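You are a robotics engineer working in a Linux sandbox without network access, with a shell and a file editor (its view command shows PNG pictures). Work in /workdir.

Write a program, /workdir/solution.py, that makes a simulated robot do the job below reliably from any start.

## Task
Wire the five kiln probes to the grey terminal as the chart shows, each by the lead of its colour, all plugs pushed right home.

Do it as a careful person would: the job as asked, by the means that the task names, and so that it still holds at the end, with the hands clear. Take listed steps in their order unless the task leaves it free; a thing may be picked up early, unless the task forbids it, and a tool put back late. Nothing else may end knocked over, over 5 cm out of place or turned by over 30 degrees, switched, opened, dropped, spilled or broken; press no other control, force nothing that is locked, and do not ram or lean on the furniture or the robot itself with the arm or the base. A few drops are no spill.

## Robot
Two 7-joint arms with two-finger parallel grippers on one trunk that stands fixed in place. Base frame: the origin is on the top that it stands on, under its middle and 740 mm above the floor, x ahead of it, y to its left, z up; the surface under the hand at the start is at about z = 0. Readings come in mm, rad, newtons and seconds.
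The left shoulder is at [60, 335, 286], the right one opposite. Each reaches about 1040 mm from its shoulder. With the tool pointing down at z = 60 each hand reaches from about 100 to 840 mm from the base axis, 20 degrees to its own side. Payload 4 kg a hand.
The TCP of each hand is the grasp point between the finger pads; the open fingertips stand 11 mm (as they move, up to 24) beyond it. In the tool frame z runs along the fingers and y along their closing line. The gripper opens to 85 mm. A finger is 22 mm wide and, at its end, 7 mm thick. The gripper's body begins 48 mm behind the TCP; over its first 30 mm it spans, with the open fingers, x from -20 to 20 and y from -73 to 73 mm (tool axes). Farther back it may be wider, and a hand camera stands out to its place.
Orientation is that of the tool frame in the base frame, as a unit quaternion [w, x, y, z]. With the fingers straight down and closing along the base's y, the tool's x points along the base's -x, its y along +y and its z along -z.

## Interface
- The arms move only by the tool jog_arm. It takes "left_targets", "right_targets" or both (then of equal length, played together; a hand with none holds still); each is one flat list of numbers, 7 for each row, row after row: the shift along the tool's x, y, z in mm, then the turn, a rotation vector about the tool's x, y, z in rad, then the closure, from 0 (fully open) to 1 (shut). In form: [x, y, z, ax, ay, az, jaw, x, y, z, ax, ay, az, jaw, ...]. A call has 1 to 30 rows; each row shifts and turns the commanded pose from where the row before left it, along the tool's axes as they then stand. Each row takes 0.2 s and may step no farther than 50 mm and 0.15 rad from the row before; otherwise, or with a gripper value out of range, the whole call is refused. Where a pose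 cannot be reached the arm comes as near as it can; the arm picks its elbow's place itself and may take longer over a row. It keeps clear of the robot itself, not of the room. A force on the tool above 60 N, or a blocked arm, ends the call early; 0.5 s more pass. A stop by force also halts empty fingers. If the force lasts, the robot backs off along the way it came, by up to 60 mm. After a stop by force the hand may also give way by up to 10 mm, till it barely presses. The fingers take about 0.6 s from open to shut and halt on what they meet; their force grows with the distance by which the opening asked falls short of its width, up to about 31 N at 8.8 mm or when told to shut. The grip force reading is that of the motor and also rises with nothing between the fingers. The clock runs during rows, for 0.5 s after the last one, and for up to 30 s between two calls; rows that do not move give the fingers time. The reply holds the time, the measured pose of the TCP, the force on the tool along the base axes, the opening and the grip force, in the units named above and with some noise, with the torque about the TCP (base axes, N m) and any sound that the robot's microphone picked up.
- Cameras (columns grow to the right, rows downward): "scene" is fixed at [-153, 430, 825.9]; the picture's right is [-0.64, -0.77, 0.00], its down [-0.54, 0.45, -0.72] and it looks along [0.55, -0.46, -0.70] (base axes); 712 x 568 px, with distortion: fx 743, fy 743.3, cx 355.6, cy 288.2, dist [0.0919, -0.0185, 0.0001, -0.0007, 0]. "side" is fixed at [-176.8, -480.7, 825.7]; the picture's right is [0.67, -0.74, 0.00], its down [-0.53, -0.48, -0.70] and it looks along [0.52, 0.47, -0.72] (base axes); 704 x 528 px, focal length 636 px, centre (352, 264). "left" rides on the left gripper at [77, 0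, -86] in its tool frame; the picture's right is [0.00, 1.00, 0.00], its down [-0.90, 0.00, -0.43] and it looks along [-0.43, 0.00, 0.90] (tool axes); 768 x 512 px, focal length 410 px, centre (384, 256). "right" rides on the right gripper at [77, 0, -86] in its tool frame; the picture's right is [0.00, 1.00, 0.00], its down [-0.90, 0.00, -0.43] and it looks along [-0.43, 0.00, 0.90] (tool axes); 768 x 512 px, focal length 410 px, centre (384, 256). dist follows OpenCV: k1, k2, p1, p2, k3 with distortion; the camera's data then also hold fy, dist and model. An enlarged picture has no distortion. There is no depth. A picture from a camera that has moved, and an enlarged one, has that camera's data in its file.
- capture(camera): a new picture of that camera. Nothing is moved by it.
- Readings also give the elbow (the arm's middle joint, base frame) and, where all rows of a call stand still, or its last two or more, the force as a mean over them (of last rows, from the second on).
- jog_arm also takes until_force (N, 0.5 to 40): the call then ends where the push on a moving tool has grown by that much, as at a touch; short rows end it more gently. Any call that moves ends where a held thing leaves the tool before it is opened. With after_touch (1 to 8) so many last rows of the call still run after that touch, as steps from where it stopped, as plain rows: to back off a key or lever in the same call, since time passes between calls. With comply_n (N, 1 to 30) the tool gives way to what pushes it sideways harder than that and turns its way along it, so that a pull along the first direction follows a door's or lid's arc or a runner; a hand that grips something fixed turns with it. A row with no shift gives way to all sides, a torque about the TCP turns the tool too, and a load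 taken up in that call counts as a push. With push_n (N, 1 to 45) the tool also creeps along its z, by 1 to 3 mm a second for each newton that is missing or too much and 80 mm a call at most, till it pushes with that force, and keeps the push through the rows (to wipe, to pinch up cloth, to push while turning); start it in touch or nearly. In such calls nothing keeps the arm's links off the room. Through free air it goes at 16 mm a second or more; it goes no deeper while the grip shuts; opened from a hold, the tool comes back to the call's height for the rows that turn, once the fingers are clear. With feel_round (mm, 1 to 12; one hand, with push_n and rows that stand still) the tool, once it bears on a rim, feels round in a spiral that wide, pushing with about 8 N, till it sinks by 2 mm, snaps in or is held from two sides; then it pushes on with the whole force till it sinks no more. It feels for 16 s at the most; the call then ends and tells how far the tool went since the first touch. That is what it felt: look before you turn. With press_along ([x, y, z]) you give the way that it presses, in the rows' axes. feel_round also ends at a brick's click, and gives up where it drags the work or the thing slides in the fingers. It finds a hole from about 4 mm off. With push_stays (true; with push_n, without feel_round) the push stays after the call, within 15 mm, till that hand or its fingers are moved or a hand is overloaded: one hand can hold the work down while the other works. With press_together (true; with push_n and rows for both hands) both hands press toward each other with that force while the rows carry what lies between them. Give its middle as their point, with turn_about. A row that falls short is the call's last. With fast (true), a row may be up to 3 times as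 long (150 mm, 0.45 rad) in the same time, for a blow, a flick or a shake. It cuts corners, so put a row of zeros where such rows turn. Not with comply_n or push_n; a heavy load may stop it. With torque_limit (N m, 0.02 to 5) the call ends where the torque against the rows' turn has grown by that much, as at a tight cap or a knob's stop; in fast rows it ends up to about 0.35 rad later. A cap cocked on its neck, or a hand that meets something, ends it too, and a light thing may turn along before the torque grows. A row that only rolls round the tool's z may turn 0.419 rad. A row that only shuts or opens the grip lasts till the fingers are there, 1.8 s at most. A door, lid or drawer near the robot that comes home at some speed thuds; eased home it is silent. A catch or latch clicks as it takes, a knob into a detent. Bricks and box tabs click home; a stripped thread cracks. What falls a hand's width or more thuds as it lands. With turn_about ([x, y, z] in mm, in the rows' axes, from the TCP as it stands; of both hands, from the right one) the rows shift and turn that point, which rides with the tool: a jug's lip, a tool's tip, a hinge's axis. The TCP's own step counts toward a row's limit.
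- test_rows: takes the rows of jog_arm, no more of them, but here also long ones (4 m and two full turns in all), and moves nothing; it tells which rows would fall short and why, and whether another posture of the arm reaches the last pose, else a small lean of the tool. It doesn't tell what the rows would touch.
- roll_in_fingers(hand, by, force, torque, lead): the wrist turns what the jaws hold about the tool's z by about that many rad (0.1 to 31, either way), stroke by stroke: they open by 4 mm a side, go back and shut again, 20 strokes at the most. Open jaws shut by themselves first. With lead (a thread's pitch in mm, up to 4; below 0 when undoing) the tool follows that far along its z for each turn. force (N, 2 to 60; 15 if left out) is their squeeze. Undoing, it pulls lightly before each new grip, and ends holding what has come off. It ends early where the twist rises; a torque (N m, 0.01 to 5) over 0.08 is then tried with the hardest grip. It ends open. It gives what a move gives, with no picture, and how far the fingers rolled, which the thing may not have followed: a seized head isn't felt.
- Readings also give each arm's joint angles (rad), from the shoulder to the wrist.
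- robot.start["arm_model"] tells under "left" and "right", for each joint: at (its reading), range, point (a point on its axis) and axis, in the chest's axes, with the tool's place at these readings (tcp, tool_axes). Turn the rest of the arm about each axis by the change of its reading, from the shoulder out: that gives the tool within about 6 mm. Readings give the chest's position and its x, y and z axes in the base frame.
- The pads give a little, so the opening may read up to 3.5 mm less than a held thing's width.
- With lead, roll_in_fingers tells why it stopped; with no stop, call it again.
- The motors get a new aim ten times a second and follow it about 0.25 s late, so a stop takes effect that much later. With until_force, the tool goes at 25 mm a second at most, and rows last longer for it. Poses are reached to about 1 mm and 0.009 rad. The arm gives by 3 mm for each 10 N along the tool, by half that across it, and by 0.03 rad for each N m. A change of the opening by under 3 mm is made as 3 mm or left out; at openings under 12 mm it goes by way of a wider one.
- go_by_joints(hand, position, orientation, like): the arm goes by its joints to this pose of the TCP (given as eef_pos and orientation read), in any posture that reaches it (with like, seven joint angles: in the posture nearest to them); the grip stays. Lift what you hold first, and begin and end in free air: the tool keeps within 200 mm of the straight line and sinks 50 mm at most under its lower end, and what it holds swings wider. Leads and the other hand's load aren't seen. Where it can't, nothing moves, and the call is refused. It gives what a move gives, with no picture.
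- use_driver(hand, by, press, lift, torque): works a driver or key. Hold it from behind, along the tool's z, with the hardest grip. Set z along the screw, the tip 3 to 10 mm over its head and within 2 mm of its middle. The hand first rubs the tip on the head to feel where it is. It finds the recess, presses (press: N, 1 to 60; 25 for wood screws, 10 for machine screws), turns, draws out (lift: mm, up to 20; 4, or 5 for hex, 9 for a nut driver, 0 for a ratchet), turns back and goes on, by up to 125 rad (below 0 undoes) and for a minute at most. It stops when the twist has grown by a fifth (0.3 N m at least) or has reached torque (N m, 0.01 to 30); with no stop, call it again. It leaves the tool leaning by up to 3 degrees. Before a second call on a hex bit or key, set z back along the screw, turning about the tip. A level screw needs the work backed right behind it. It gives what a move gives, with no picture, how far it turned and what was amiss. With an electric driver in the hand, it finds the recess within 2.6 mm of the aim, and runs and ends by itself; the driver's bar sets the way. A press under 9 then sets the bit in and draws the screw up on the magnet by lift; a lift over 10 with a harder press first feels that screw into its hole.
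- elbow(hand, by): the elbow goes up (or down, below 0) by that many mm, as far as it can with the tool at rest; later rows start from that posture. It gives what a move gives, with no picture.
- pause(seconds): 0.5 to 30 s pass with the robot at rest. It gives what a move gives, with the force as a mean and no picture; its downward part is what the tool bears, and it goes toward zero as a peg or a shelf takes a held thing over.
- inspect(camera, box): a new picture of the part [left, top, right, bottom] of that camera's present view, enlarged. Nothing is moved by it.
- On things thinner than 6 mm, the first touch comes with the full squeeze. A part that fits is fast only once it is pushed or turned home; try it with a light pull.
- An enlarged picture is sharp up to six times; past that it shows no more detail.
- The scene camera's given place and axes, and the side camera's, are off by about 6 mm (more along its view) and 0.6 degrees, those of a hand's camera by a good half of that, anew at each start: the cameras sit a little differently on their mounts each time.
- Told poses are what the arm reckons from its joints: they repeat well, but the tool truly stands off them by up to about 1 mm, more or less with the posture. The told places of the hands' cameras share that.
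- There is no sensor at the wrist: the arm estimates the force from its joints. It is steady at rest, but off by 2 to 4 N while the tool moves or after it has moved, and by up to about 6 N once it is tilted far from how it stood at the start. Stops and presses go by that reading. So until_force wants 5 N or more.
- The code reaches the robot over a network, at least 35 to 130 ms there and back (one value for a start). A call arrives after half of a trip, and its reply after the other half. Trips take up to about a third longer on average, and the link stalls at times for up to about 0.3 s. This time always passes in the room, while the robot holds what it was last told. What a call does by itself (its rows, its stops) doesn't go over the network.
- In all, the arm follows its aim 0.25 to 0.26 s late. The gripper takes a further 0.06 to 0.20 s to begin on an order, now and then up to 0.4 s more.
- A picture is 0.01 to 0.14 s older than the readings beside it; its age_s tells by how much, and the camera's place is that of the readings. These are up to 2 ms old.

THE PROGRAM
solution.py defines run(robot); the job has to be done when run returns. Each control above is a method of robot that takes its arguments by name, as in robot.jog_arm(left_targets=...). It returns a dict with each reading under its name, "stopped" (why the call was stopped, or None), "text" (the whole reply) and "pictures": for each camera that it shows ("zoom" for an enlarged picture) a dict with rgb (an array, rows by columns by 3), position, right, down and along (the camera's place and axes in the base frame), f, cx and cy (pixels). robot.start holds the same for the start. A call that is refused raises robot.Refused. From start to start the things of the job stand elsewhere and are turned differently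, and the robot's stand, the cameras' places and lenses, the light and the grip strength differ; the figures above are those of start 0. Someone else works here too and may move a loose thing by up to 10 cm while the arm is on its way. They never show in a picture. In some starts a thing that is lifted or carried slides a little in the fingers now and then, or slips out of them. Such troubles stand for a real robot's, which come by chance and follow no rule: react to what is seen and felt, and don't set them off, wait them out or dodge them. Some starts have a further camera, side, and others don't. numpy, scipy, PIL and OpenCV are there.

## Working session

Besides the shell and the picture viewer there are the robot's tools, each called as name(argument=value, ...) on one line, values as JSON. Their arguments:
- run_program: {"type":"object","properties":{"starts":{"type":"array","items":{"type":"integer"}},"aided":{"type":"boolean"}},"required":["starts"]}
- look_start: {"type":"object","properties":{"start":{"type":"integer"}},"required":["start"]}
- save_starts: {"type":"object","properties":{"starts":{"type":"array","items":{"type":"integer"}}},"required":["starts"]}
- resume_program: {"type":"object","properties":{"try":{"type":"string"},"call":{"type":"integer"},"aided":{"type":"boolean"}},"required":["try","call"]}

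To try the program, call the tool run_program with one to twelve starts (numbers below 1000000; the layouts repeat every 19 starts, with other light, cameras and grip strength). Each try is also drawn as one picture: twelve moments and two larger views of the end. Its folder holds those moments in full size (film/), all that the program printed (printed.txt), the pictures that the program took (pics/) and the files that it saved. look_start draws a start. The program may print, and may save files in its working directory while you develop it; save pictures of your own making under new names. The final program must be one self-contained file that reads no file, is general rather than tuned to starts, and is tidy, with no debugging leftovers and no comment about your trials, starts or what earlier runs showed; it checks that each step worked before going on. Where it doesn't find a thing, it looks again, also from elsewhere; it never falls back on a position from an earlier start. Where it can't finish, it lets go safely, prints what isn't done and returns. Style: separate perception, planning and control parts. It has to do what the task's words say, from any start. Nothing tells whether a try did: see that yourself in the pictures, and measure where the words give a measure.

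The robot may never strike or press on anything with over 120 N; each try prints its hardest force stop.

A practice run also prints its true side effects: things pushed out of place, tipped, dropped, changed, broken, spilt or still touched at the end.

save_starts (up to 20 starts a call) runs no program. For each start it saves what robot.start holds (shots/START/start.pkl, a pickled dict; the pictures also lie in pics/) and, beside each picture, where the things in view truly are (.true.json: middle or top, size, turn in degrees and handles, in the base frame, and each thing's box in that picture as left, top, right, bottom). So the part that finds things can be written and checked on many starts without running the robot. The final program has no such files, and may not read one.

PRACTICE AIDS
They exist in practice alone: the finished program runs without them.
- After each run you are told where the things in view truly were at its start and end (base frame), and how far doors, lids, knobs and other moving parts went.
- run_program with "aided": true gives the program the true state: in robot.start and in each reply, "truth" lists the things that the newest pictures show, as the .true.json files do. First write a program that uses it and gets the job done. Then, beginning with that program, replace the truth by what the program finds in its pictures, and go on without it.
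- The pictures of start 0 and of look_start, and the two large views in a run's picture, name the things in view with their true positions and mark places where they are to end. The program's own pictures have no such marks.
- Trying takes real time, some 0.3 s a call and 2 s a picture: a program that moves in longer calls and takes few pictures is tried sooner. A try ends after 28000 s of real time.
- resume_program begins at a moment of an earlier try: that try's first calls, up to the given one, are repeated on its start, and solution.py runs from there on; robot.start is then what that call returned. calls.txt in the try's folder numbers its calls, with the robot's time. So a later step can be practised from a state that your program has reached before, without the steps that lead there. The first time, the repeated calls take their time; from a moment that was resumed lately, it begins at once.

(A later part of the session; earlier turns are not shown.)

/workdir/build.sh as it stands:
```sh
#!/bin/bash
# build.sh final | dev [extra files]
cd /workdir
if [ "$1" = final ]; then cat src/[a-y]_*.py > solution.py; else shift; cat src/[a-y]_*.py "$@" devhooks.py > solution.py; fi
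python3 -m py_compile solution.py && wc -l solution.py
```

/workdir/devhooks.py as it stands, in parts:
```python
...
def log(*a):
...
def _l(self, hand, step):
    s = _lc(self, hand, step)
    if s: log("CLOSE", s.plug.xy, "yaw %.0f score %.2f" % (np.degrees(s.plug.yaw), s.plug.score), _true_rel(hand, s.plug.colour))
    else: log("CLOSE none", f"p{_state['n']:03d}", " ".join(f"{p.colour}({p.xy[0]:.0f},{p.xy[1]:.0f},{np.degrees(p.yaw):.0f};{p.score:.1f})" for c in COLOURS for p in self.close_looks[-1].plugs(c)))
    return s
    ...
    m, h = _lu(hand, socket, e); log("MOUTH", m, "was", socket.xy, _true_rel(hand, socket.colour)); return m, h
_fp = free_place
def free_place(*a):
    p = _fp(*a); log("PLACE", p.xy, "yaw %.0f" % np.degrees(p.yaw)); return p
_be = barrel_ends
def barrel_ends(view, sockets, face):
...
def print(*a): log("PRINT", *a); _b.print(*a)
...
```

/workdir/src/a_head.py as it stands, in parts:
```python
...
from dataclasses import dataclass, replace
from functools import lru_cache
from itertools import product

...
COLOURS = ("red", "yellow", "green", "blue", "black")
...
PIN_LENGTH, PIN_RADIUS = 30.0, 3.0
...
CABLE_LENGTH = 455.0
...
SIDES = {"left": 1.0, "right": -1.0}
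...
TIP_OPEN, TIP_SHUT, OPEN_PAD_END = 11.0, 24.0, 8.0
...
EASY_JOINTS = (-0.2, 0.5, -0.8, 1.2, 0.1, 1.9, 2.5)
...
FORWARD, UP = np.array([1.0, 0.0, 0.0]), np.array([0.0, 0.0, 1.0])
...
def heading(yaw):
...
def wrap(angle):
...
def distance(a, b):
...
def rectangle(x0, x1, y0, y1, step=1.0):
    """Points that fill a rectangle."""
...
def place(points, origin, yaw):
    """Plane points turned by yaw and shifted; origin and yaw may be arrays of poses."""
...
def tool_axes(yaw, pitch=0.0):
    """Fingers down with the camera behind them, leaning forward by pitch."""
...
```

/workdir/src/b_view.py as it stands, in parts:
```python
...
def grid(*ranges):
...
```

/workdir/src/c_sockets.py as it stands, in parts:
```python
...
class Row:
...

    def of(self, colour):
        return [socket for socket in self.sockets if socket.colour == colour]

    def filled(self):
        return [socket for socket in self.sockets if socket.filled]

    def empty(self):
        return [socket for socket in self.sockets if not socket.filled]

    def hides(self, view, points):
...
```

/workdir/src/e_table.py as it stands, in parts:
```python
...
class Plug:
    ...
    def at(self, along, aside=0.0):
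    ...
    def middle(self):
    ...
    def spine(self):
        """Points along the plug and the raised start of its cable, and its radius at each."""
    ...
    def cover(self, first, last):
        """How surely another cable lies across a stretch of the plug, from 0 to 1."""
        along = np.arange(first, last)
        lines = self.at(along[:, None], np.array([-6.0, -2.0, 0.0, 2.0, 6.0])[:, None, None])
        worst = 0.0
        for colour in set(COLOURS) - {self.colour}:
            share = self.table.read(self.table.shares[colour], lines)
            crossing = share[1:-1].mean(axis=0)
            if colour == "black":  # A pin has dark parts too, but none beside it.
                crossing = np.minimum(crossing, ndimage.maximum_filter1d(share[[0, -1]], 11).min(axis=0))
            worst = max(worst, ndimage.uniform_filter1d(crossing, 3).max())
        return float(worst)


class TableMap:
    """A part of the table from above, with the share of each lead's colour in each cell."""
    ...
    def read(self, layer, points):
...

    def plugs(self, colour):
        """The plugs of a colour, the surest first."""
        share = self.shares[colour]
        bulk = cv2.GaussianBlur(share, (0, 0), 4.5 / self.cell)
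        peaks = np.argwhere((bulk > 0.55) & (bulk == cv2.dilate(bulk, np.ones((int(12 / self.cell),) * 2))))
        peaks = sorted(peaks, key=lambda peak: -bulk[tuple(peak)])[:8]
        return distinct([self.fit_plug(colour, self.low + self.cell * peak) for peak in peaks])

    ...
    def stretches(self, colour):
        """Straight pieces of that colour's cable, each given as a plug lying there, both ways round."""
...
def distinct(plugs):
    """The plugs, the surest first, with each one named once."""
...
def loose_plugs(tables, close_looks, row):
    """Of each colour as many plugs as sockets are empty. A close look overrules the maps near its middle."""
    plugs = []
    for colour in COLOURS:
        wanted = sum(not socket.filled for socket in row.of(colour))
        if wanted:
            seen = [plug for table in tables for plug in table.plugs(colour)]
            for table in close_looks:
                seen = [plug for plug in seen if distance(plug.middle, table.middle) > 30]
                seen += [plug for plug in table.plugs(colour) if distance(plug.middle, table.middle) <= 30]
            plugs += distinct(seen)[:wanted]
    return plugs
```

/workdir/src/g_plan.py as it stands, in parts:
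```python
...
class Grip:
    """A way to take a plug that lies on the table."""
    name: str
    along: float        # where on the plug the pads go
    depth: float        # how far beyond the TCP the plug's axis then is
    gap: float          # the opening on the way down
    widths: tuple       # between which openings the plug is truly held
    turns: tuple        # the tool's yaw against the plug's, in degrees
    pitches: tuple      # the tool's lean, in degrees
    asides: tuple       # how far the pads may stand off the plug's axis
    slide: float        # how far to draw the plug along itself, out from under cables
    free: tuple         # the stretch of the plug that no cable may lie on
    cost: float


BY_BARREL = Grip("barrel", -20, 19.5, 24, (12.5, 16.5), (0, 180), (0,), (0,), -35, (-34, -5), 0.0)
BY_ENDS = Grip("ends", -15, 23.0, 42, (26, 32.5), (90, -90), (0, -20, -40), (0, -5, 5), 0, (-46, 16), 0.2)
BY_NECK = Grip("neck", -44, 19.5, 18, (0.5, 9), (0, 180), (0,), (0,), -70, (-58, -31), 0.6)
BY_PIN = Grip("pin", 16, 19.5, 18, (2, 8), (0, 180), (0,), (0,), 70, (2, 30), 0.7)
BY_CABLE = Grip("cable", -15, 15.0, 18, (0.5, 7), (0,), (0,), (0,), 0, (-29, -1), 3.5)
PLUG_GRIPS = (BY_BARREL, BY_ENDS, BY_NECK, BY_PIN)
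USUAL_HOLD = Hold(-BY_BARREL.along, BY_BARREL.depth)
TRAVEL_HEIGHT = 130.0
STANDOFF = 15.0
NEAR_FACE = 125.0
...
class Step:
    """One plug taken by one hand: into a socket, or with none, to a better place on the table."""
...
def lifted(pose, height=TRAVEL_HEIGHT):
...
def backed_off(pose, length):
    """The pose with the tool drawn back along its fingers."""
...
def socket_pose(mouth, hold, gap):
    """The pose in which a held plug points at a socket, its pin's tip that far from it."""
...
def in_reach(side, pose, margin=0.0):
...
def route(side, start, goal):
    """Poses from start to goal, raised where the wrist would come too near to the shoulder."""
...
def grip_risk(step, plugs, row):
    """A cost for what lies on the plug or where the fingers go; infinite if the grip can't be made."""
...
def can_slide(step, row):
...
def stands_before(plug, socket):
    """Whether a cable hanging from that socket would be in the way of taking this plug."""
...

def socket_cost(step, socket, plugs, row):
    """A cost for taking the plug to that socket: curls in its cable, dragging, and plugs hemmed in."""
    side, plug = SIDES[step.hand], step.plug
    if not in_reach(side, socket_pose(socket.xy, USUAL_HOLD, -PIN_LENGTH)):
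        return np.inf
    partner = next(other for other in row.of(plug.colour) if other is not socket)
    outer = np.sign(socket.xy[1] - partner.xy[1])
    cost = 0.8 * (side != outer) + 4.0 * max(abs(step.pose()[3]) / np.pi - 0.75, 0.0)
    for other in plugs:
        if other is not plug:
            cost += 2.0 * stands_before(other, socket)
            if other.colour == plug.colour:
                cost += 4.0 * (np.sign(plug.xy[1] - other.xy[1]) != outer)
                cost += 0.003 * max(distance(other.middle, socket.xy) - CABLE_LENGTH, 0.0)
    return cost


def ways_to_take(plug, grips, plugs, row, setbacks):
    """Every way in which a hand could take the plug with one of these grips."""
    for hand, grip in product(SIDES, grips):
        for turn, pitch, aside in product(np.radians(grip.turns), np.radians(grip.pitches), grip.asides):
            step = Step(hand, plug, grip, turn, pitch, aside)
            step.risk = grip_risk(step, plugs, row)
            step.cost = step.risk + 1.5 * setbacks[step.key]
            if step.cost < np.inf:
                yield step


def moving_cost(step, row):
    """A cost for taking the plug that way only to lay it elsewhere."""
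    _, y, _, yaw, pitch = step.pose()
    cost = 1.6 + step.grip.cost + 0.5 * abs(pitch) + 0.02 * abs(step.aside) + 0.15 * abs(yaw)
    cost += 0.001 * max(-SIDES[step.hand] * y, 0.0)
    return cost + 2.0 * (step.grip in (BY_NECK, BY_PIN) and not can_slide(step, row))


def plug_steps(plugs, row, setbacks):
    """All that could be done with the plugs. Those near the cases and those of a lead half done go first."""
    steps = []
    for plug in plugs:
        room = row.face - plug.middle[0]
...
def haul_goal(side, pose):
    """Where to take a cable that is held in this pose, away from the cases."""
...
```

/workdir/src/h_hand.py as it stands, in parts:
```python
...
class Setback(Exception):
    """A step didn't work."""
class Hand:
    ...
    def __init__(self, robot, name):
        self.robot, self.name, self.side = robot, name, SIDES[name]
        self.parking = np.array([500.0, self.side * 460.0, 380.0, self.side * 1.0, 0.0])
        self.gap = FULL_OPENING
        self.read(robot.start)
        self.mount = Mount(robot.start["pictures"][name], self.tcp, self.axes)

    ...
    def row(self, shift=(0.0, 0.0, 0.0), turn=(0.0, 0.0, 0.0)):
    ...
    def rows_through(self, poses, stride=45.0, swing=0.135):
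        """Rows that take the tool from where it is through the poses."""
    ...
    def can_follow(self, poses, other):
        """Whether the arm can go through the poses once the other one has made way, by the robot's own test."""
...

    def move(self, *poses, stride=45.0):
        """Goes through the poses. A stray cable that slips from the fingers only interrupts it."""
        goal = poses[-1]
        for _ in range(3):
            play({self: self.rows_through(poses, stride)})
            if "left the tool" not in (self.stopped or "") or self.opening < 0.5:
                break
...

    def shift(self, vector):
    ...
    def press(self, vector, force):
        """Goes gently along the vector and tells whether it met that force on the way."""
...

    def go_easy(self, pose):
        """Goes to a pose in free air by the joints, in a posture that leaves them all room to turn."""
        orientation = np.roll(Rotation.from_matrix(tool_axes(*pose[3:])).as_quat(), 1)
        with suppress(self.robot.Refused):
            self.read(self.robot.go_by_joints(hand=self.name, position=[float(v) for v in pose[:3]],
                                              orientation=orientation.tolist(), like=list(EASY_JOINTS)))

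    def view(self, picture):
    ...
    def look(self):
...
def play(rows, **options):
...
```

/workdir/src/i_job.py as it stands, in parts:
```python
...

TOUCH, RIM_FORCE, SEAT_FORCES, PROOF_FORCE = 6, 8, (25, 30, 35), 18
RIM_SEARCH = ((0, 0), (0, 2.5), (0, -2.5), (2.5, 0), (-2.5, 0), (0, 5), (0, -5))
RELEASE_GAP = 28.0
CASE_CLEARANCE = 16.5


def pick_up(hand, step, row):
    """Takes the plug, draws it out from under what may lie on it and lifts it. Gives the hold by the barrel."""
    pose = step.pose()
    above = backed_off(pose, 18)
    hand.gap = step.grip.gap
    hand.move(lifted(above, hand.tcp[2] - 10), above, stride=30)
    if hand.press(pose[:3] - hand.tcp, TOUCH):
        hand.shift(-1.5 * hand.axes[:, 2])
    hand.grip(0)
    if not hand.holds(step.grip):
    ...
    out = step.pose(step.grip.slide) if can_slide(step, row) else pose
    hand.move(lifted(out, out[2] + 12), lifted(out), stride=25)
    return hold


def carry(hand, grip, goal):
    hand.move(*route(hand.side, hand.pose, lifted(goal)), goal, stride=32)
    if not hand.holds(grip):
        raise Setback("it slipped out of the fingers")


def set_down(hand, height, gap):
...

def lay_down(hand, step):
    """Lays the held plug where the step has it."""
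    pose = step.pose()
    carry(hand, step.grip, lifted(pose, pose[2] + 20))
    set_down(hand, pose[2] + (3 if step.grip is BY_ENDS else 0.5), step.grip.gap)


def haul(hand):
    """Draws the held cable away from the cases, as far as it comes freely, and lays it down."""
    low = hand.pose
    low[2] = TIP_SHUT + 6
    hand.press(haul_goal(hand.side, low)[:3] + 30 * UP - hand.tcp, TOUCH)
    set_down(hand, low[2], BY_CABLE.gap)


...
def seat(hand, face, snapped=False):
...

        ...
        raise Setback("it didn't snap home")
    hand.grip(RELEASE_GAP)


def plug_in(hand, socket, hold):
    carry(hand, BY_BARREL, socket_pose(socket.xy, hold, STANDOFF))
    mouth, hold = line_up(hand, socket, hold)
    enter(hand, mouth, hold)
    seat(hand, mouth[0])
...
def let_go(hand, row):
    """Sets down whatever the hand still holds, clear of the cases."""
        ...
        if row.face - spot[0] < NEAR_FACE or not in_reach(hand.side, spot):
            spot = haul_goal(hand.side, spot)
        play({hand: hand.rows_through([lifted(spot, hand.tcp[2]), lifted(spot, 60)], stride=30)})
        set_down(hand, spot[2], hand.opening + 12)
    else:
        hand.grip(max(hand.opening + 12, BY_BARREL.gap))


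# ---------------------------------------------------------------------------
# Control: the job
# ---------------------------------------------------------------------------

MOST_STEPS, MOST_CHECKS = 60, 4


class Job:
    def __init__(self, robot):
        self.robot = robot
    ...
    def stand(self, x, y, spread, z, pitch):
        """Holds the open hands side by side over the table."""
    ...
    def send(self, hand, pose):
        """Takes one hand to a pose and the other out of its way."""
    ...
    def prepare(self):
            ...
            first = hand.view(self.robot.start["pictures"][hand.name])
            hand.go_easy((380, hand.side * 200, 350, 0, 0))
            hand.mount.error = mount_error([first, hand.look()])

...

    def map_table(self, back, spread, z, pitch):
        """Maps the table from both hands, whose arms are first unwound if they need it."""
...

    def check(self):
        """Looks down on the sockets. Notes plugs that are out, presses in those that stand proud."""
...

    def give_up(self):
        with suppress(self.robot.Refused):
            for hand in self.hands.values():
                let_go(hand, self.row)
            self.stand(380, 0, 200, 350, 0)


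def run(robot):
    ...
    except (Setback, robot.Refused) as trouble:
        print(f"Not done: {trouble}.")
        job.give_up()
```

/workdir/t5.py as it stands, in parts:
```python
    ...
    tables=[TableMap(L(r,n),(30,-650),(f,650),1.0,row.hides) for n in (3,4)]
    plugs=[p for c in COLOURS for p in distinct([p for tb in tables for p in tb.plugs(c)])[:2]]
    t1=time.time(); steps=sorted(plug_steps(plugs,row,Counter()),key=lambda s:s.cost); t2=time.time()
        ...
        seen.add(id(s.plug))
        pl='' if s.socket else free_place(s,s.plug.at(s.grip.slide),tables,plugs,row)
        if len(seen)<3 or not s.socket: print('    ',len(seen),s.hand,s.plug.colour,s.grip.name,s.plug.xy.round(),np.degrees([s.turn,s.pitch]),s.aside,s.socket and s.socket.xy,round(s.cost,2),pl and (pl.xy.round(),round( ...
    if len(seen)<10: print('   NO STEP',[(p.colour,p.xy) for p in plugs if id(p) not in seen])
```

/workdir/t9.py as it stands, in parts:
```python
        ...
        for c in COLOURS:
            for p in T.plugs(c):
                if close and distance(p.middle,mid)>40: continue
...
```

View /workdir/view/a.png

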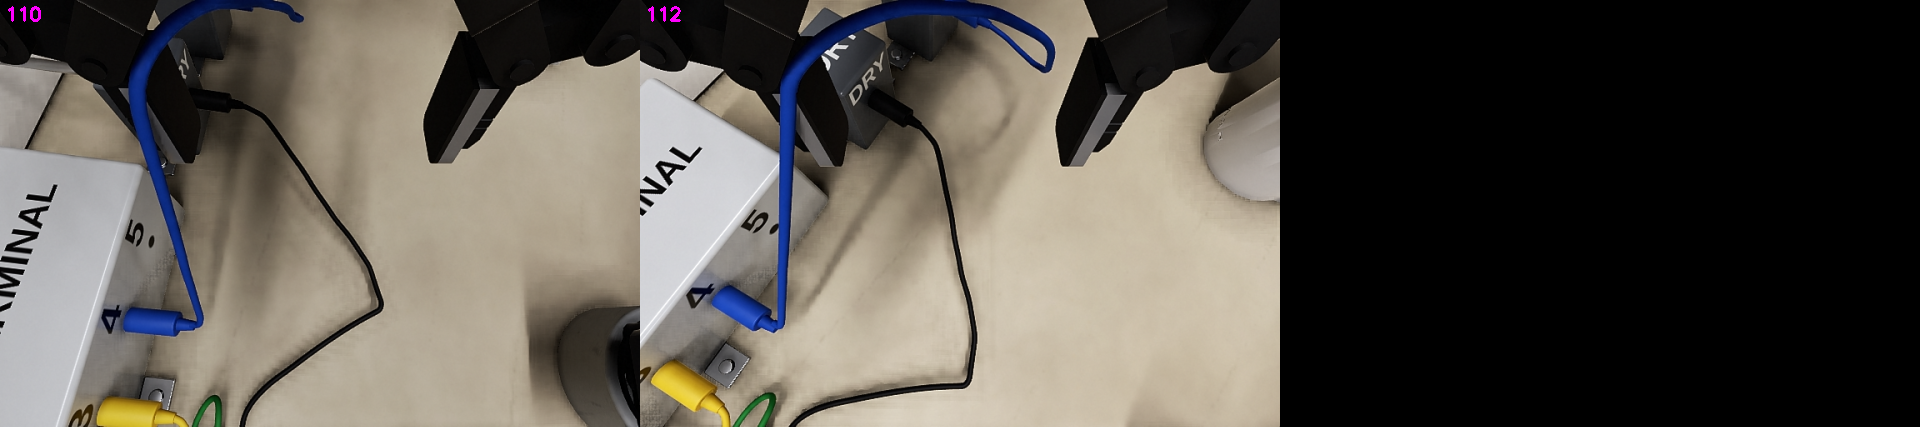

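```bash
cd /workdir && rm -rf src_v2 && cp -r src src_v2 && python3 - <<'EOF'
import re
def sub(f, a, b, n=1):
    s=open(f).read(); assert s.count(a)==n, (f, a, s.count(a)); open(f,'w').write(s.replace(a,b))

# ---------------- perception
f='src/e_table.py'
sub(f,"np.array([-6.0, -2.0, 0.0, 2.0, 6.0])","np.array([-11.0, -2.0, 0.0, 2.0, 11.0])")
sub(f,"""            if colour == "black":  # A pin has dark parts too, but none beside it.
                crossing = np.minimum(crossing, ndimage.maximum_filter1d(share[[0, -1]], 11).min(axis=0))""",
"""            if colour == "black":  # A plug has dark parts and a shadow too, but not on both its sides.
                crossing = np.minimum(crossing, ndimage.maximum_filter1d(share[[0, -1]], 21).min(axis=0))""")
sub(f,'''    def plugs(self, colour):
        """The plugs of a colour, the surest first."""
        share = self.shares[colour]
''','''    @cached_property
    def plugs(self):
        """The plugs on the map, but for faint black ones that are only the pin or the shadow of another."""
        found = [plug for colour in COLOURS for plug in self.plugs_of(colour)]
        return [plug for plug in found if plug.colour != "black" or plug.score > 0.7
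                or all(distance(plug.middle, other.spine()[0]).min() > 16 for other in found
                       if other.score > plug.score)]

    def plugs_of(self, colour):
        share = self.shares[colour]
''')
sub(f,'''    plugs = []
    for colour in COLOURS:
        wanted = sum(not socket.filled for socket in row.of(colour))
        if wanted:
            seen = [plug for table in tables for plug in table.plugs(colour)]
            for table in close_looks:
                seen = [plug for plug in seen if distance(plug.middle, table.middle) > 30]
                seen += [plug for plug in table.plugs(colour) if distance(plug.middle, table.middle) <= 30]
            plugs += distinct(seen)[:wanted]
    return plugs
''','''    seen = [plug for table in tables for plug in table.plugs]
    for table in close_looks:
        seen = [plug for plug in seen if distance(plug.middle, table.middle) > 30]
        seen += [plug for plug in table.plugs if distance(plug.middle, table.middle) <= 30]
    plugs = []
    for colour in COLOURS:
        plugs += distinct(plug for plug in seen if plug.colour == colour)[:len(row.empty(colour))]
    return plugs
''')
sub('src/a_head.py',"from functools import lru_cache\nfrom itertools import product","from functools import cached_property, lru_cache\nfrom itertools import islice, product")
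sub('src/c_sockets.py','''    def of(self, colour):
        return [socket for socket in self.sockets if socket.colour == colour]

    def filled(self):
        return [socket for socket in self.sockets if socket.filled]

    def empty(self):
        return [socket for socket in self.sockets if not socket.filled]
''','''    def filled(self, colour=None):
        return [socket for socket in self.sockets if socket.filled and colour in (None, socket.colour)]

    def empty(self, colour=None):
        return [socket for socket in self.sockets if not socket.filled and colour in (None, socket.colour)]

    def half_done(self):
        """The colours of the leads that are in at one end only."""
        return [colour for colour in COLOURS if self.filled(colour) and self.empty(colour)]
''')

# ---------------- planning
f='src/g_plan.py'
s=open(f).read()
a=s.index("def socket_cost("); 
s=s[:a]+'''def socket_cost(step, socket, plugs, row):
    """A cost for taking the plug to that socket: curls in its cable, dragging, and plugs hemmed in."""
    side, plug = SIDES[step.hand], step.plug
    if not in_reach(side, socket_pose(socket.xy, USUAL_HOLD, -PIN_LENGTH)):
        return np.inf
    partner = next(other for other in row.sockets if other.colour == plug.colour and other is not socket)
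    outer = np.sign(socket.xy[1] - partner.xy[1])
    cost = 0.8 * (side != outer) + 4.0 * max(abs(step.pose()[3]) / np.pi - 0.75, 0.0)
    for other in plugs:
        if other is plug:
            continue
        cost += 3.5 * any(stands_before(other, empty) for empty in row.empty(plug.colour))
        if other.colour == plug.colour:
            span = distance(other.middle, socket.xy)
            cost += 4.0 * (np.sign(plug.xy[1] - other.xy[1]) != outer)
            cost += 0.003 * max(span - CABLE_LENGTH, 0.0) + 0.008 * max(0.75 * CABLE_LENGTH - span, 0.0)
    return cost


def ways_to_take(plug, grips, plugs, row, setbacks):
    """Every way in which a hand could take the plug with one of these grips; askew only where it must."""
    for hand, grip in product(SIDES, grips):
        for turn, pitch, aside in product(np.radians(grip.turns), np.radians(grip.pitches), grip.asides):
            for skew in np.radians(grip.skews):
                step = Step(hand, plug, grip, turn + skew, pitch, aside)
                step.risk = grip_risk(step, plugs, row)
                step.cost = step.risk + 1.5 * setbacks[step.key] + 2.0 * abs(skew)
                if step.cost < np.inf:
                    yield step
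                    break


def moving_cost(step, row):
    """A cost for taking the plug that way only to lay it elsewhere."""
    _, y, _, yaw, pitch = step.pose()
    cost = 1.6 + step.grip.cost + 0.5 * abs(pitch) + 0.02 * abs(step.aside) + 0.15 * abs(yaw)
    cost += 0.001 * max(-SIDES[step.hand] * y, 0.0)
    return cost + 2.0 * (step.grip in (BY_NECK, BY_PIN) and not can_slide(step, row))


def delay(colour, row):
    """A cost for turning to a lead while another one is half done: two curled leads may get tangled."""
    return 8.0 * (bool(row.half_done()) and colour not in row.half_done())


def in_the_way(plug, plugs, row):
    """Whether the plug hinders finishing a lead that is half done."""
    due = row.half_done()
    return (any(stands_before(plug, socket) for socket in row.empty() if socket.colour in due)
            or any(distance(plug.middle, other.middle) < 45 for other in plugs if other.colour in due))


def plug_steps(plugs, row, setbacks):
    """All that could be done with the plugs. Those near the cases and those of a lead half done go first."""
    steps = []
    for plug in plugs:
        room = row.face - plug.middle[0]
        urgency = 0.003 * room - 2.0 * (room < NEAR_FACE) - 1.8 * bool(row.filled(plug.colour))
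        ways = list(ways_to_take(plug, PLUG_GRIPS, plugs, row, setbacks))
        ready = False
        for step, socket in product(ways, row.empty(plug.colour)):
            if step.grip is BY_BARREL and abs(step.turn) < np.pi / 2:
                cost = step.cost + socket_cost(step, socket, plugs, row)
                ready |= step.cost < 1.2 and cost < np.inf and abs(step.pose()[3]) < np.pi
                steps.append(replace(step, socket=socket, cost=cost + urgency + delay(plug.colour, row)))
        needless = 5.0 * (ready and room > NEAR_FACE) + 1.0 * ready + 0.7 * setbacks[plug.colour]
        needless += delay(plug.colour, row) * (not in_the_way(plug, plugs, row))
        steps += [replace(step, cost=step.cost + moving_cost(step, row) + urgency + needless) for step in ways]
    return [step for step in steps if step.cost < np.inf]


def cable_steps(tables, plugs, row, setbacks):
    """Ways to take an unfinished lead by its cable, best near a loose end, so as to draw that into the open."""
    steps = []
    for colour in {socket.colour for socket in row.empty()}:
        ends = [plug.middle for plug in plugs if plug.colour == colour]
        fixed = [socket.xy for socket in row.filled(colour)]
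        for piece in (piece for table in tables for piece in table.stretches(colour)):
            if all(distance(piece.middle, xy) > 120 for xy in fixed):
                if len(ends + fixed) == 2:
                    remote = min(distance(piece.middle, xy) for xy in ends)
                else:
                    remote = CABLE_LENGTH - max((distance(piece.middle, xy) for xy in ends + fixed), default=0.0)
                steps += [replace(step, cost=step.cost + moving_cost(step, row) + 0.01 * remote + delay(colour, row))
                          for step in ways_to_take(piece, [BY_CABLE], plugs, row, setbacks)]
    return steps


def into_the_open(side, pose, end, row):
    """Where a hand in this pose should go to draw what lies at end toward the open part of the table."""
    way = np.array([max(row.face - 220, 190), np.clip(end[1], -130, 130)]) - end
    length = np.linalg.norm(way) + 1e-6
    goals = (pose + (*way * part * np.clip(length, 90, 180) / length, 0, 0, 0) + (0, -side * inward, 0, 0, 0)
             for part, inward in product((1.0, 0.7, 0.4), (0, 80, 160)))
    return next((goal for goal in goals if 120 < goal[0] < max(row.face - 60, pose[0]) and in_reach(side, goal)), pose)


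def place_costs(poses, plug, start, tables, plugs, row):
    """For each pose of a plug whose shoulder is now at start, a cost for laying it down like that."""
    spots = poses[:, :2]
    zone = place(rectangle(-55, 35, -24, 24, 3.0), spots, poses[:, 2])
    cost = 6 * np.max([table.read(table.clutter, zone) for table in tables], axis=0).mean(axis=1)
    cost += 0.03 * np.maximum(zone[..., 0].max(axis=1) - 24 - (row.face - NEAR_FACE - 10), 0)
    cost += 0.004 * distance(spots, start) + 0.5 * np.abs(poses[:, 2] - plug.yaw)
    cost += 0.005 * np.abs((spots - start) @ heading(plug.yaw)) + 0.01 * np.maximum(np.abs(spots[:, 1]) - 430, 0)
    cost += 2.0 * (distance(spots, plug.xy) < 40)
    for other in plugs:
        if distance(other.middle, plug.middle) > 14:
            cost += 0.05 * np.maximum(70 - distance(spots, other.xy), 0)
    for socket in row.filled(plug.colour):
        cost += 0.05 * np.maximum(distance(spots, socket.xy - (40, 0)) - (CABLE_LENGTH - 25), 0)
    return cost


def free_places(step, tables, plugs, row):
    """Ways to lay the step's plug down where it is easily taken, the best first and no two alike."""
    plug = step.plug
    start = plug.at(step.grip.slide * can_slide(step, row))
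    poses = grid(*[np.arange(-225, 226, 15.0)] * 2, np.radians((-50, -25, 0, 25, 50))) + (*start, plug.yaw)
    poses = poses[(np.abs(poses[:, 1] - np.mean(row.ends)) < 520) & (poses[:, 0] > 130) & (poses[:, 0] < row.face - 80)]
    offered = []
    for pose in poses[np.argsort(place_costs(poses, plug, start, tables, plugs, row))]:
        if any(distance(pose[:2], other[:2]) < 50 and abs(pose[2] - other[2]) < 0.5 for other in offered):
            continue
        put = replace(step, plug=replace(plug, xy=pose[:2], yaw=pose[2]), pitch=0.0)
        takers = [hand for hand, side in SIDES.items() if side * wrap(put.plug.yaw) > -0.3
                  and in_reach(side, Step(hand, put.plug, BY_BARREL, 0.0, 0.0, 0.0).pose(), margin=35)]
        if takers and in_reach(SIDES[step.hand], put.pose(), margin=5) and abs(put.pose()[3] - step.pose()[3]) < np.pi:
            offered.append(pose)
            yield put


'''
s=s.replace('''    asides: tuple       # how far the pads may stand off the plug's axis
''','''    skews: tuple        # how far that yaw may be off, in degrees
    asides: tuple       # how far the pads may stand off the plug's axis
''')
s=s.replace('''    turns: tuple        # the tool's yaw against the plug's, in degrees
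    pitches: tuple      # the tool's lean, in degrees
    skews: tuple        # how far that yaw may be off, in degrees
''','''    turns: tuple        # the tool's yaw against the plug's, in degrees
    skews: tuple        # by how many degrees that yaw may be off
    pitches: tuple      # the tool's lean, in degrees
''')
s=s.replace('(0, 180), (0,), (0,), -35,','(0, 180), (0, 10, -10), (0,), (0,), -35,')
s=s.replace('(90, -90), (0, -20, -40),','(90, -90), (0,), (0, -20, -40),')
s=s.replace('(0, 180), (0,), (0,), -70,','(0, 180), (0, 15, -15), (0,), (0,), -70,')
s=s.replace('(0, 180), (0,), (0,), 70,','(0, 180), (0, 15, -15), (0,), (0,), 70,')
s=s.replace('(0.5, 7), (0,), (0,), (0,), 0,','(0.5, 7), (0,), (0,), (0,), (0,), 0,')
open(f,'w').write(s)
EOF
sed -n 20,32p src/g_plan.py
```

```text
BY_BARREL = Grip("barrel", -20, 19.5, 24, (12.5, 16.5), (0, 180), (0, 10, -10), (0,), (0,), -35, (-34, -5), 0.0)
BY_ENDS = Grip("ends", -15, 23.0, 42, (26, 32.5), (90, -90), (0,), (0, -20, -40), (0, -5, 5), 0, (-46, 16), 0.2)
BY_NECK = Grip("neck", -44, 19.5, 18, (0.5, 9), (0, 180), (0, 15, -15), (0,), (0,), -70, (-58, -31), 0.6)
BY_PIN = Grip("pin", 16, 19.5, 18, (2, 8), (0, 180), (0, 15, -15), (0,), (0,), 70, (2, 30), 0.7)
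BY_CABLE = Grip("cable", -15, 15.0, 18, (0.5, 7), (0,), (0,), (0,), (0,), 0, (-29, -1), 3.5)
PLUG_GRIPS = (BY_BARREL, BY_ENDS, BY_NECK, BY_PIN)
USUAL_HOLD = Hold(-BY_BARREL.along, BY_BARREL.depth)

TRAVEL_HEIGHT = 130.0
STANDOFF = 15.0
NEAR_FACE = 125.0
```

```bash
cd /workdir && python3 - <<'EOF'
def sub(f, a, b, n=1):
    s=open(f).read(); assert s.count(a)==n, (f, a, s.count(a)); open(f,'w').write(s.replace(a,b))
f='src/h_hand.py'
sub(f,'''        self.parking = np.array([500.0, self.side * 460.0, 380.0, self.side * 1.0, 0.0])
''','''        self.resting = np.array([420.0, self.side * 220.0, 330.0, 0.0, -0.17])
        self.parking = np.array([500.0, self.side * 460.0, 380.0, self.side * 1.0, 0.0])
''')
sub(f,'''    def move(self, *poses, stride=45.0):
        """Goes through the poses. A stray cable that slips from the fingers only interrupts it."""
        goal = poses[-1]
        for _ in range(3):
            play({self: self.rows_through(poses, stride)})
''','''    def move(self, *poses, stride=45.0, **options):
        """Goes through the poses. A stray cable that slips from the fingers only interrupts it."""
        goal = poses[-1]
        for _ in range(3):
            play({self: self.rows_through(poses, stride)}, **options)
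''')
sub(f,'''    def go_easy(self, pose):
        """Goes to a pose in free air by the joints, in a posture that leaves them all room to turn."""
        orientation = np.roll(Rotation.from_matrix(tool_axes(*pose[3:])).as_quat(), 1)
        with suppress(self.robot.Refused):
            self.read(self.robot.go_by_joints(hand=self.name, position=[float(v) for v in pose[:3]],
                                              orientation=orientation.tolist(), like=list(EASY_JOINTS)))
''','''    def rest(self):
        """Goes through free air to its resting pose, in a posture that leaves all joints room to turn."""
        orientation = np.roll(Rotation.from_matrix(tool_axes(*self.resting[3:])).as_quat(), 1)
        with suppress(self.robot.Refused):
            self.read(self.robot.go_by_joints(hand=self.name, position=self.resting[:3].tolist(),
                                              orientation=orientation.tolist(), like=list(EASY_JOINTS)))

    def is_wound_up(self):
        return distance(self.joints[:3], EASY_JOINTS[:3]) > 1.2
''')

f='src/i_job.py'
sub(f,"TOUCH, RIM_FORCE, SEAT_FORCES, PROOF_FORCE = 6, 8, (25, 30, 35), 18","TOUCH, TAUT, RIM_FORCE, SEAT_FORCES, PROOF_FORCE = 6, 18, 8, (25, 30, 35), 18")
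sub(f,'''CASE_CLEARANCE = 16.5

''','''CASE_CLEARANCE = 16.5
CLEAR_HEIGHT = 290.0


def guard(grip, row):
    """Once a lead can go taut, a move has to stop at that, unless the plug would just slide in the fingers."""
    return {"until_force": TAUT} if row.filled() and grip is not BY_BARREL else {}

''')
sub(f,'''    if hand.press(pose[:3] - hand.tcp, TOUCH):
        hand.shift(-1.5 * hand.axes[:, 2])''','''    if hand.press(pose[:3] - hand.tcp, TOUCH) and step.grip is not BY_CABLE:
        hand.shift(-1.5 * hand.axes[:, 2])''')
sub(f,"hand.move(lifted(out, out[2] + 12), lifted(out), stride=25)","hand.move(lifted(out, out[2] + 12), lifted(out), stride=25, **guard(step.grip, row))")
sub(f,'''def carry(hand, grip, goal):
    hand.move(*route(hand.side, hand.pose, lifted(goal)), goal, stride=32)
''','''def carry(hand, grip, goal, **options):
    hand.move(*route(hand.side, hand.pose, lifted(goal)), goal, stride=32, **options)
''')
sub(f,'''def lay_down(hand, step):''','''def lay_down(hand, step, row):''')
sub(f,"carry(hand, step.grip, lifted(pose, pose[2] + 20))","carry(hand, step.grip, lifted(pose, pose[2] + 20), **guard(step.grip, row))")
sub(f,'''def haul(hand):
    """Draws the held cable away from the cases, as far as it comes freely, and lays it down."""
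    low = hand.pose
    low[2] = TIP_SHUT + 6
    hand.press(haul_goal(hand.side, low)[:3] + 30 * UP - hand.tcp, TOUCH)
    set_down(hand, low[2], BY_CABLE.gap)
''','''def haul(hand, end, row):
    """Draws the held cable, whose loose end lies there, into the open as far as it comes freely, and lays it down."""
    low = hand.pose
    low[2] = TIP_SHUT + 6
    start = hand.tcp
    if hand.press(into_the_open(hand.side, low, end, row)[:3] + 30 * UP - start, TOUCH):
        hand.shift(min(25 / (distance(start, hand.tcp) + 1e-6), 1.0) * (start - hand.tcp))
    set_down(hand, low[2], BY_CABLE.gap)
''')
sub(f,"carry(hand, BY_BARREL, socket_pose(socket.xy, hold, STANDOFF))","carry(hand, BY_BARREL, socket_pose(socket.xy, hold, STANDOFF))")
sub(f,'''            spot = haul_goal(hand.side, spot)
        play({hand: hand.rows_through([lifted(spot, hand.tcp[2]), lifted(spot, 60)], stride=30)})
''','''            spot = into_the_open(hand.side, spot, spot[:2], row)
        play({hand: hand.rows_through([lifted(spot, hand.tcp[2]), lifted(spot, 60)], stride=30)}, until_force=TAUT)
''')
sub(f,'''        hand.grip(max(hand.opening + 12, BY_BARREL.gap))

''','''        hand.grip(max(hand.opening + 12, BY_BARREL.gap))


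def withdraw(hand, row):
    """Raises an empty hand till no lead can hang on it. If one does, the hand slackens it and turns out of it."""
    for yaw in np.radians((None, 180, 90, 0)[1:]):
        if not hand.press((CLEAR_HEIGHT - hand.tcp[2]) * UP, TAUT):
            return
        slack = np.array([row.face - 70, hand.tcp[1], TRAVEL_HEIGHT - 15, hand.pose[3], 0.0])
        play({hand: hand.rows_through([slack, (*slack[:3], hand.side * yaw, 0.0)])}, until_force=TAUT)

''')
sub(f,"(None, 180, 90, 0)[1:]","(180, 90, 0, 180)")
sub(f,'''            hand.go_easy((380, hand.side * 200, 350, 0, 0))
''','''            hand.rest()
''')
s=open(f).read()
a=s.index("    def map_table(self"); b=s.index("    def check(self)")
s=s[:a]+'''    def rest(self):
        for hand in sorted(self.hands.values(), key=lambda hand: abs(hand.tcp[1])):
            hand.rest()

    def map_table(self, back, spread, z, pitch):
        """Maps the table from both hands, whose arms are first unwound if they need it."""
        viewpoint = self.row.face - back, 0, spread, z, pitch
        if any(hand.is_wound_up() for hand in self.stand(*viewpoint)):
            self.rest()
            self.stand(*viewpoint)
        return [TableMap(hand.look(), (30, -700), (self.row.face, 700), 1.0, self.row.hides)
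                for hand in self.hands.values()]

    def feasible(self, step, put=None):
        """Whether the arm can take the step's plug to its socket, or lay it down as put has it."""
        hand, pose = self.hands[step.hand], step.pose()
        path = [*route(hand.side, hand.pose, lifted(pose)), pose, lifted(pose)]
        if step.socket:
            before, home = (socket_pose(step.socket.xy, USUAL_HOLD, gap) for gap in (STANDOFF, -PIN_LENGTH))
            path += [*route(hand.side, lifted(pose), lifted(before)), before, home]
        elif put:
            path += [*route(hand.side, lifted(pose), lifted(put.pose())), put.pose()]
        return hand.can_follow(path, self.other(hand))

    def best(self, steps):
        return next(filter(self.feasible, sorted(steps, key=lambda step: step.cost)[:40]), None)

    def choose(self):
        """The best next step, with the maps and plugs behind it. Missing plugs are sought from other places."""
        tables = []
        for viewpoint in ((40, 200, 380, -22), (30, 290, 290, -35), (60, 110, 330, -12)):
            tables += self.map_table(*viewpoint)
            plugs = loose_plugs(tables, self.close_looks, self.row)
            steps = plug_steps(plugs, self.row, self.setbacks)
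            if len(plugs) == len(self.row.empty()) or any(step.cost < 3 for step in steps):
                break
        step = self.best(step for step in steps if step.cost < 5)
        if not step:
            steps = [step for step in steps if step.cost >= 5]
            step = self.best(steps + cable_steps(tables[:2], plugs, self.row, self.setbacks))
        return step, tables, plugs

    def look_closely(self, hand, step):
        """The step, set right by a picture from just over its plug, or None if that asks for another step."""
        pose, aim = step.pose(), step.plug
        if not self.send(hand, backed_off(pose, (TRAVEL_HEIGHT - pose[2]) / np.cos(pose[4]))):
            raise Setback("the arm didn't get there")
        table = TableMap(hand.look(), aim.middle - 100, aim.middle + 100, 0.5, self.row.hides)
        self.close_looks.append(table)
        others = [plug for plug in table.plugs if plug.score > 0.5]
        for plug in table.stretches(aim.colour) if step.grip is BY_CABLE else table.plugs:
            turned = abs(wrap(plug.yaw - aim.yaw))
            if plug.colour == aim.colour and distance(plug.middle, aim.middle) < 30 and turned < 0.7:
                seen = replace(step, plug=plug)
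                risk = grip_risk(seen, others, self.row)
                if abs(seen.pose()[3] - pose[3]) < 0.8 and risk < step.risk + len(self.close_looks) + 0.5:
                    return seen
        return None

    def insert(self, hand, step):
        colour = step.plug.colour
        plug_in(hand, step.socket, pick_up(hand, step, self.row))
        self.setbacks = Counter({key: count for key, count in self.setbacks.items() if colour not in key})

    def move_aside(self, hand, step, tables, plugs):
        places = islice(free_places(step, tables, plugs, self.row), 15)
        put = next((put for put in places if self.feasible(step, put)), None)
        if not put:
            raise Setback("there is no free place within reach")
        self.setbacks[step.plug.colour] += 1
        pick_up(hand, step, self.row)
        lay_down(hand, put, self.row)

    def draw_out(self, hand, step, plugs):
        """Hauls on a cable. A plug that wasn't seen is taken to lie by the cases."""
        spot = step.plug.middle
        ends = [plug.middle for plug in plugs if plug.colour == step.plug.colour]
        if len(ends) < len(self.row.empty(step.plug.colour)):
            ends = [np.array([self.row.face - 40, spot[1]])]
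        self.setbacks[step.key] += 0.3
        pick_up(hand, step, self.row)
        haul(hand, min(ends, key=lambda end: distance(end, spot)), self.row)

    def make(self, step, tables, plugs):
        hand = self.hands[step.hand]
        try:
            seen = self.look_closely(hand, step)
            if not seen:
                self.setbacks[step.key] += 0.3
                return
            self.close_looks = []
            if step.socket:
                self.insert(hand, seen)
            elif step.grip is BY_CABLE:
                self.draw_out(hand, seen, plugs)
            else:
                self.move_aside(hand, seen, tables, plugs)
        except (Setback, self.robot.Refused) as setback:
            print(f"The {step.plug.colour} plug needs another try: {setback}.")
            self.setbacks[step.key] += 1
            let_go(hand, self.row)
        if len(self.row.filled()) > 1:
            withdraw(hand, self.row)

'''+s[b:]
open(f,'w').write(s)
sub(f,'''        hand.grip(RELEASE_GAP)

    def wire(self):
        checks = 0
''','''        hand.grip(RELEASE_GAP)
        withdraw(hand, self.row)

    def wire(self):
        self.rest()
        checks = 0
''')
sub(f,'''    def give_up(self):
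        with suppress(self.robot.Refused):
            for hand in self.hands.values():
                let_go(hand, self.row)
            self.stand(380, 0, 200, 350, 0)
''','''    def stand_clear(self):
        with suppress(self.robot.Refused):
            for hand in self.hands.values():
                let_go(hand, self.row)
            self.stand(400, 0, 220, 350, -10)
''')
sub(f,'''        print(f"Not done: {trouble}.")
        job.give_up()''','''        print(f"Not done: {trouble}.")
    job.stand_clear()''')

f='devhooks.py'
sub(f,"for c in COLOURS for p in self.close_looks[-1].plugs(c)","for p in self.close_looks[-1].plugs")
sub(f,'''_fp = free_place
def free_place(*a):
    p = _fp(*a); log("PLACE", p.xy, "yaw %.0f" % np.degrees(p.yaw)); return p
''','''_ld = lay_down
def lay_down(hand, step, row):
    p = step.plug; log("PLACE", p.xy, "yaw %.0f" % np.degrees(p.yaw)); return _ld(hand, step, row)
''')
EOF
cat > x_snag.py <<'EOF'


def run(robot):
    class M:
        def __init__(s, *a): pass
    global Mount
    real = Mount
    Mount = M
    robot.start = dict(robot.start); robot.start["pictures"] = {"left": None, "right": None}
    job = Job(robot)
    Mount = real
    class R: face = 360.0
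    hand = job.hands["right"]; hand.gap = 18
    withdraw(hand, R)
    job.stand(320, 0, 200, 380, -22)
EOF
./build.sh dev x_snag.py; sed -i 's/T.plugs(c)/[p for p in T.plugs if p.colour==c]/' t9.py t7.py; python3 t9.py | tail -15
```

```text
1614 solution.py
ghost 008_start22 90 False blue [312. -18.] 0.46
ghost 008_start22 99 False blue [316. -25.] 0.45
ghost 008_start22 102 False yellow [ 306. -155.] 0.5
ghost 008_start22 102 False blue [317. -16.] 0.44
ghost 008_start22 108 False blue [316. -13.] 0.58
ghost 008_start22 111 False blue [324. -20.] 0.45
off 008_start22 117 False yellow [ 392. -231.] 0.52 9.1
ghost 008_start22 117 False blue [317. -23.] 0.51
ghost 008_start22 120 False blue [312. -17.] 0.45
off 008_start23 47 True black [ 440. -276.] 0.83 3.2
off 008_start23 60 True black [ 440. -276.] 0.76 3.3
FLIP 008_start31 15 False red [232. 202.] 0.98 true [234. 199.   7.]
FLIP 008_start31 18 False red [232. 201.] 0.97 true [234. 199.   7.]
ghost 008_start31 18 False black [  94. -371.] 0.41
414 flips 3 ghosts 10 close err [1.32112025 2.07052689 3.33196715] survey [ 2.85956429  5.23409013 14.92398671]
```

resume_program(try="010_start31", call=555, aided=true)

```text
start 31: the program ran to its end; ended at 801 s after 5 calls; force stops 0; side effects: none; picture: runs/011_start31/film.png
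truly, at the start (base frame, mm): red lead middle [231.0, -60.0, 3.0]; red plug middle [234.0, 199.0, 7.0], turned 178.0 degrees; red plug middle [234.0, -320.0, 7.0], turned 1.0 degrees; yellow lead middle [201.0, 179.0, 4.0]; yellow plug middle [202.0, 438.0, 7.0], turned -2.0 degrees; yellow plug middle [219.0, -77.0, 8.0], turned -153.0 degrees; green lead middle [209.0, 42.0, 4.0]; green plug middle [217.0, 299.0, 7.0], turned -3.0 degrees; green plug middle [206.0, -215.0, 7.0], turned -175.0 degrees; black lead middle [322.0, 97.0, 3.0]; black plug middle [307.0, 357.0, 7.0], turned -177.0 degrees; black plug middle [340.0, -162.0, 7.0], turned 4.0 degrees; blue lead middle [121.0, 14.0, 3.0]; blue plug middle [133.0, 274.0, 7.0], turned -2.0 degrees; blue plug middle [108.0, -246.0, 7.0], turned 177.0 degrees; wiring chart middle [606.0, -15.0, 133.0], turned -93.0 degrees
truly, at the end (base frame, mm): red lead middle [276.0, 236.0, 23.0]; red plug middle [355.0, 400.0, 50.0], turned 90.0 degrees; red plug middle [355.0, 100.0, 50.0], turned 90.0 degrees; yellow lead middle [260.0, 225.0, 23.0]; yellow plug middle [355.0, 325.0, 50.0], turned -90.0 degrees; yellow plug middle [355.0, 50.0, 50.0], turned -91.0 degrees; green lead middle [298.0, 141.0, 23.0]; green plug middle [355.0, 250.0, 50.0], turned -91.0 degrees; green plug middle [355.0, 150.0, 50.0], turned 90.0 degrees; black lead middle [259.0, -3.0, 19.0]; black plug middle [326.0, 172.0, 7.0], turned -76.0 degrees; black plug middle [355.0, -165.0, 50.0], turned 88.0 degrees; blue lead middle [236.0, -119.0, 31.0]; blue plug middle [354.0, 0.0, 50.0], turned -94.0 degrees; blue plug middle [355.0, -270.0, 50.0], turned -91.0 degrees; wiring chart middle [606.0, -15.0, 133.0], turned -93.0 degrees
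```

```bash
cd /workdir && sed -E 's/ q \[[^]]*\]//' runs/011_start31/log.txt | cut -c1-200
```

```text
[ 781.0  1270] #1   jog r 30 {'until_force': 18} [206.2, -13.2, 131.6] yaw -140.1 pitch 0.8 F [4.4, -1.0, -5.6] op 18.9 2.1 stopped in row 13 (right hand): the force on the tool change 
[ 786.2  1276] #2   jog r 8 {'until_force': 18} [288.2, -12.4, 116.6] yaw -180.0 pitch -0.3 F [-0.3, 0.9, -0.1] op 18.1 0.0  
[ 793.7  1282] #3   jog r 30 {'until_force': 18} [287.3, -13.3, 291.2] yaw -179.8 pitch -0.3 F [0.2, 0.3, -1.5] op 18.1 0.0  
[ 799.1  1285] #4   jog l 24  [319.3, 200.1, 380.5] yaw -0.1 pitch -22.1 F [0.9, -0.8, 1.4] op 85.1 0.1  
[ 799.1  1285] #4   jog r 24  [318.9, -200.3, 380.1] yaw -0.1 pitch -21.9 F [-0.4, -0.4, -0.1] op 18.1 0.1  
[ 800.6  1286] #5   jog l 1  [319.3, 200.1, 380.5] yaw -0.1 pitch -22.1 F [0.8, -0.8, 1.4] op 85.1 0.0  
[ 800.6  1286] #5   jog r 1  [318.8, -200.2, 379.9] yaw -0.2 pitch -22.0 F [-0.2, -0.4, -0.1] op 84.7 0.1  
```

View /workdir/runs/011_start31/film.png

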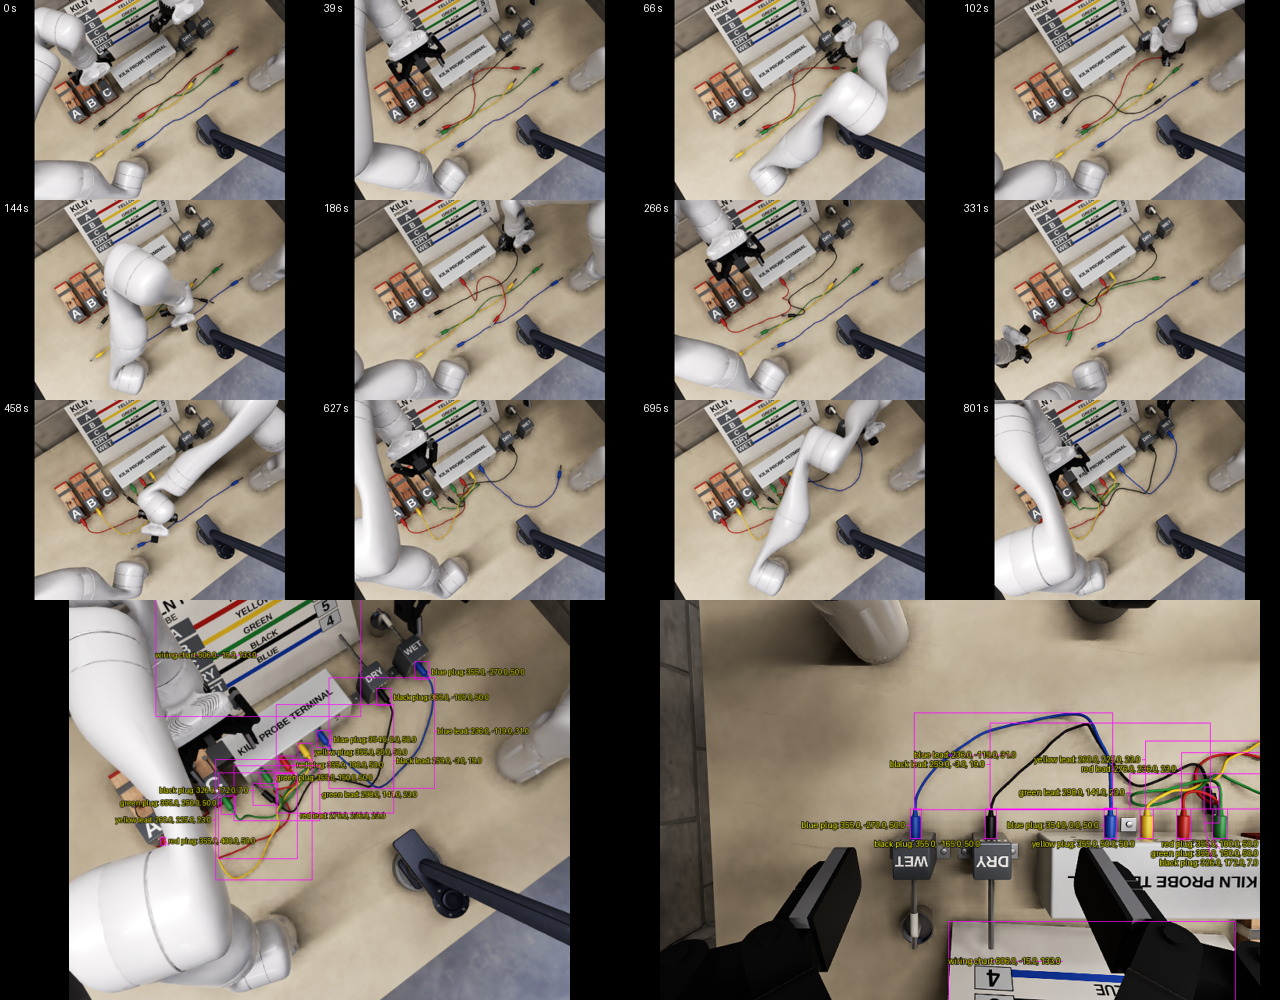

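```bash
cd /workdir && ./build.sh dev && python3 - <<'EOF'
import re
s=open('/workdir/t5.py').read()
s=s.replace("plugs=[p for c in COLOURS for p in distinct([p for tb in tables for p in tb.plugs(c)])[:2]]","plugs=loose_plugs(tables,[],row)")
s=s.replace("free_place(s,s.plug.at(s.grip.slide),tables,plugs,row)","next(free_places(s,tables,plugs,row)).plug")
s=s.replace("if len(seen)<3 or not s.socket","if len(seen)<2")
open('/workdir/t5.py','w').write(s)
EOF
python3 t5.py 2>&1 | cut -c1-170
```

```text
1599 solution.py
007_start21 10 260 1.1 0.26
     1 right red ends [ 421. -280.] [90.  0.] 0 None -0.07 (array([ 346., -280.]), -88)
007_start22 10 293 0.96 0.28
     1 right black barrel [ 326. -144.] [0. 0.] 0 [ 410. -167.] -1.5 
007_start23 10 228 1.14 0.21
     1 left black ends [410. 232.] [-90.   0.] 0 None -0.04 (array([275., 157.]), 87)
007_start25 10 296 1.1 0.29
     1 left red ends [418. 285.] [-90.   0.] 0 None -0.03 (array([283., 150.]), 77)
007_start28 10 316 1.12 0.3
     1 right blue ends [ 408. -148.] [90.  0.] 0 None -0.02 (array([ 318., -163.]), -85)
007_start30 10 316 1.09 0.31
     1 right black barrel [ 392. -383.] [0. 0.] 0 [ 460. -317.] -1.79 
007_start31 10 245 0.9 0.24
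     1 left black ends [304. 362.] [-90. -20.] 0 None 0.14 (array([259., 137.]), 91)
007_start32 10 273 0.96 0.24
     1 left black barrel [327. 253.] [0. 0.] 0 [ 410. -150.] -0.54 
007_start33 10 295 1.06 0.25
     1 right red barrel [ 394. -341.] [0. 0.] 0 [460. 100.] -0.31 
007_start37 10 254 1.06 0.24
     1 right black barrel [ 383. -308.] [0. 0.] 0 [ 460. -317.] -1.4 
```

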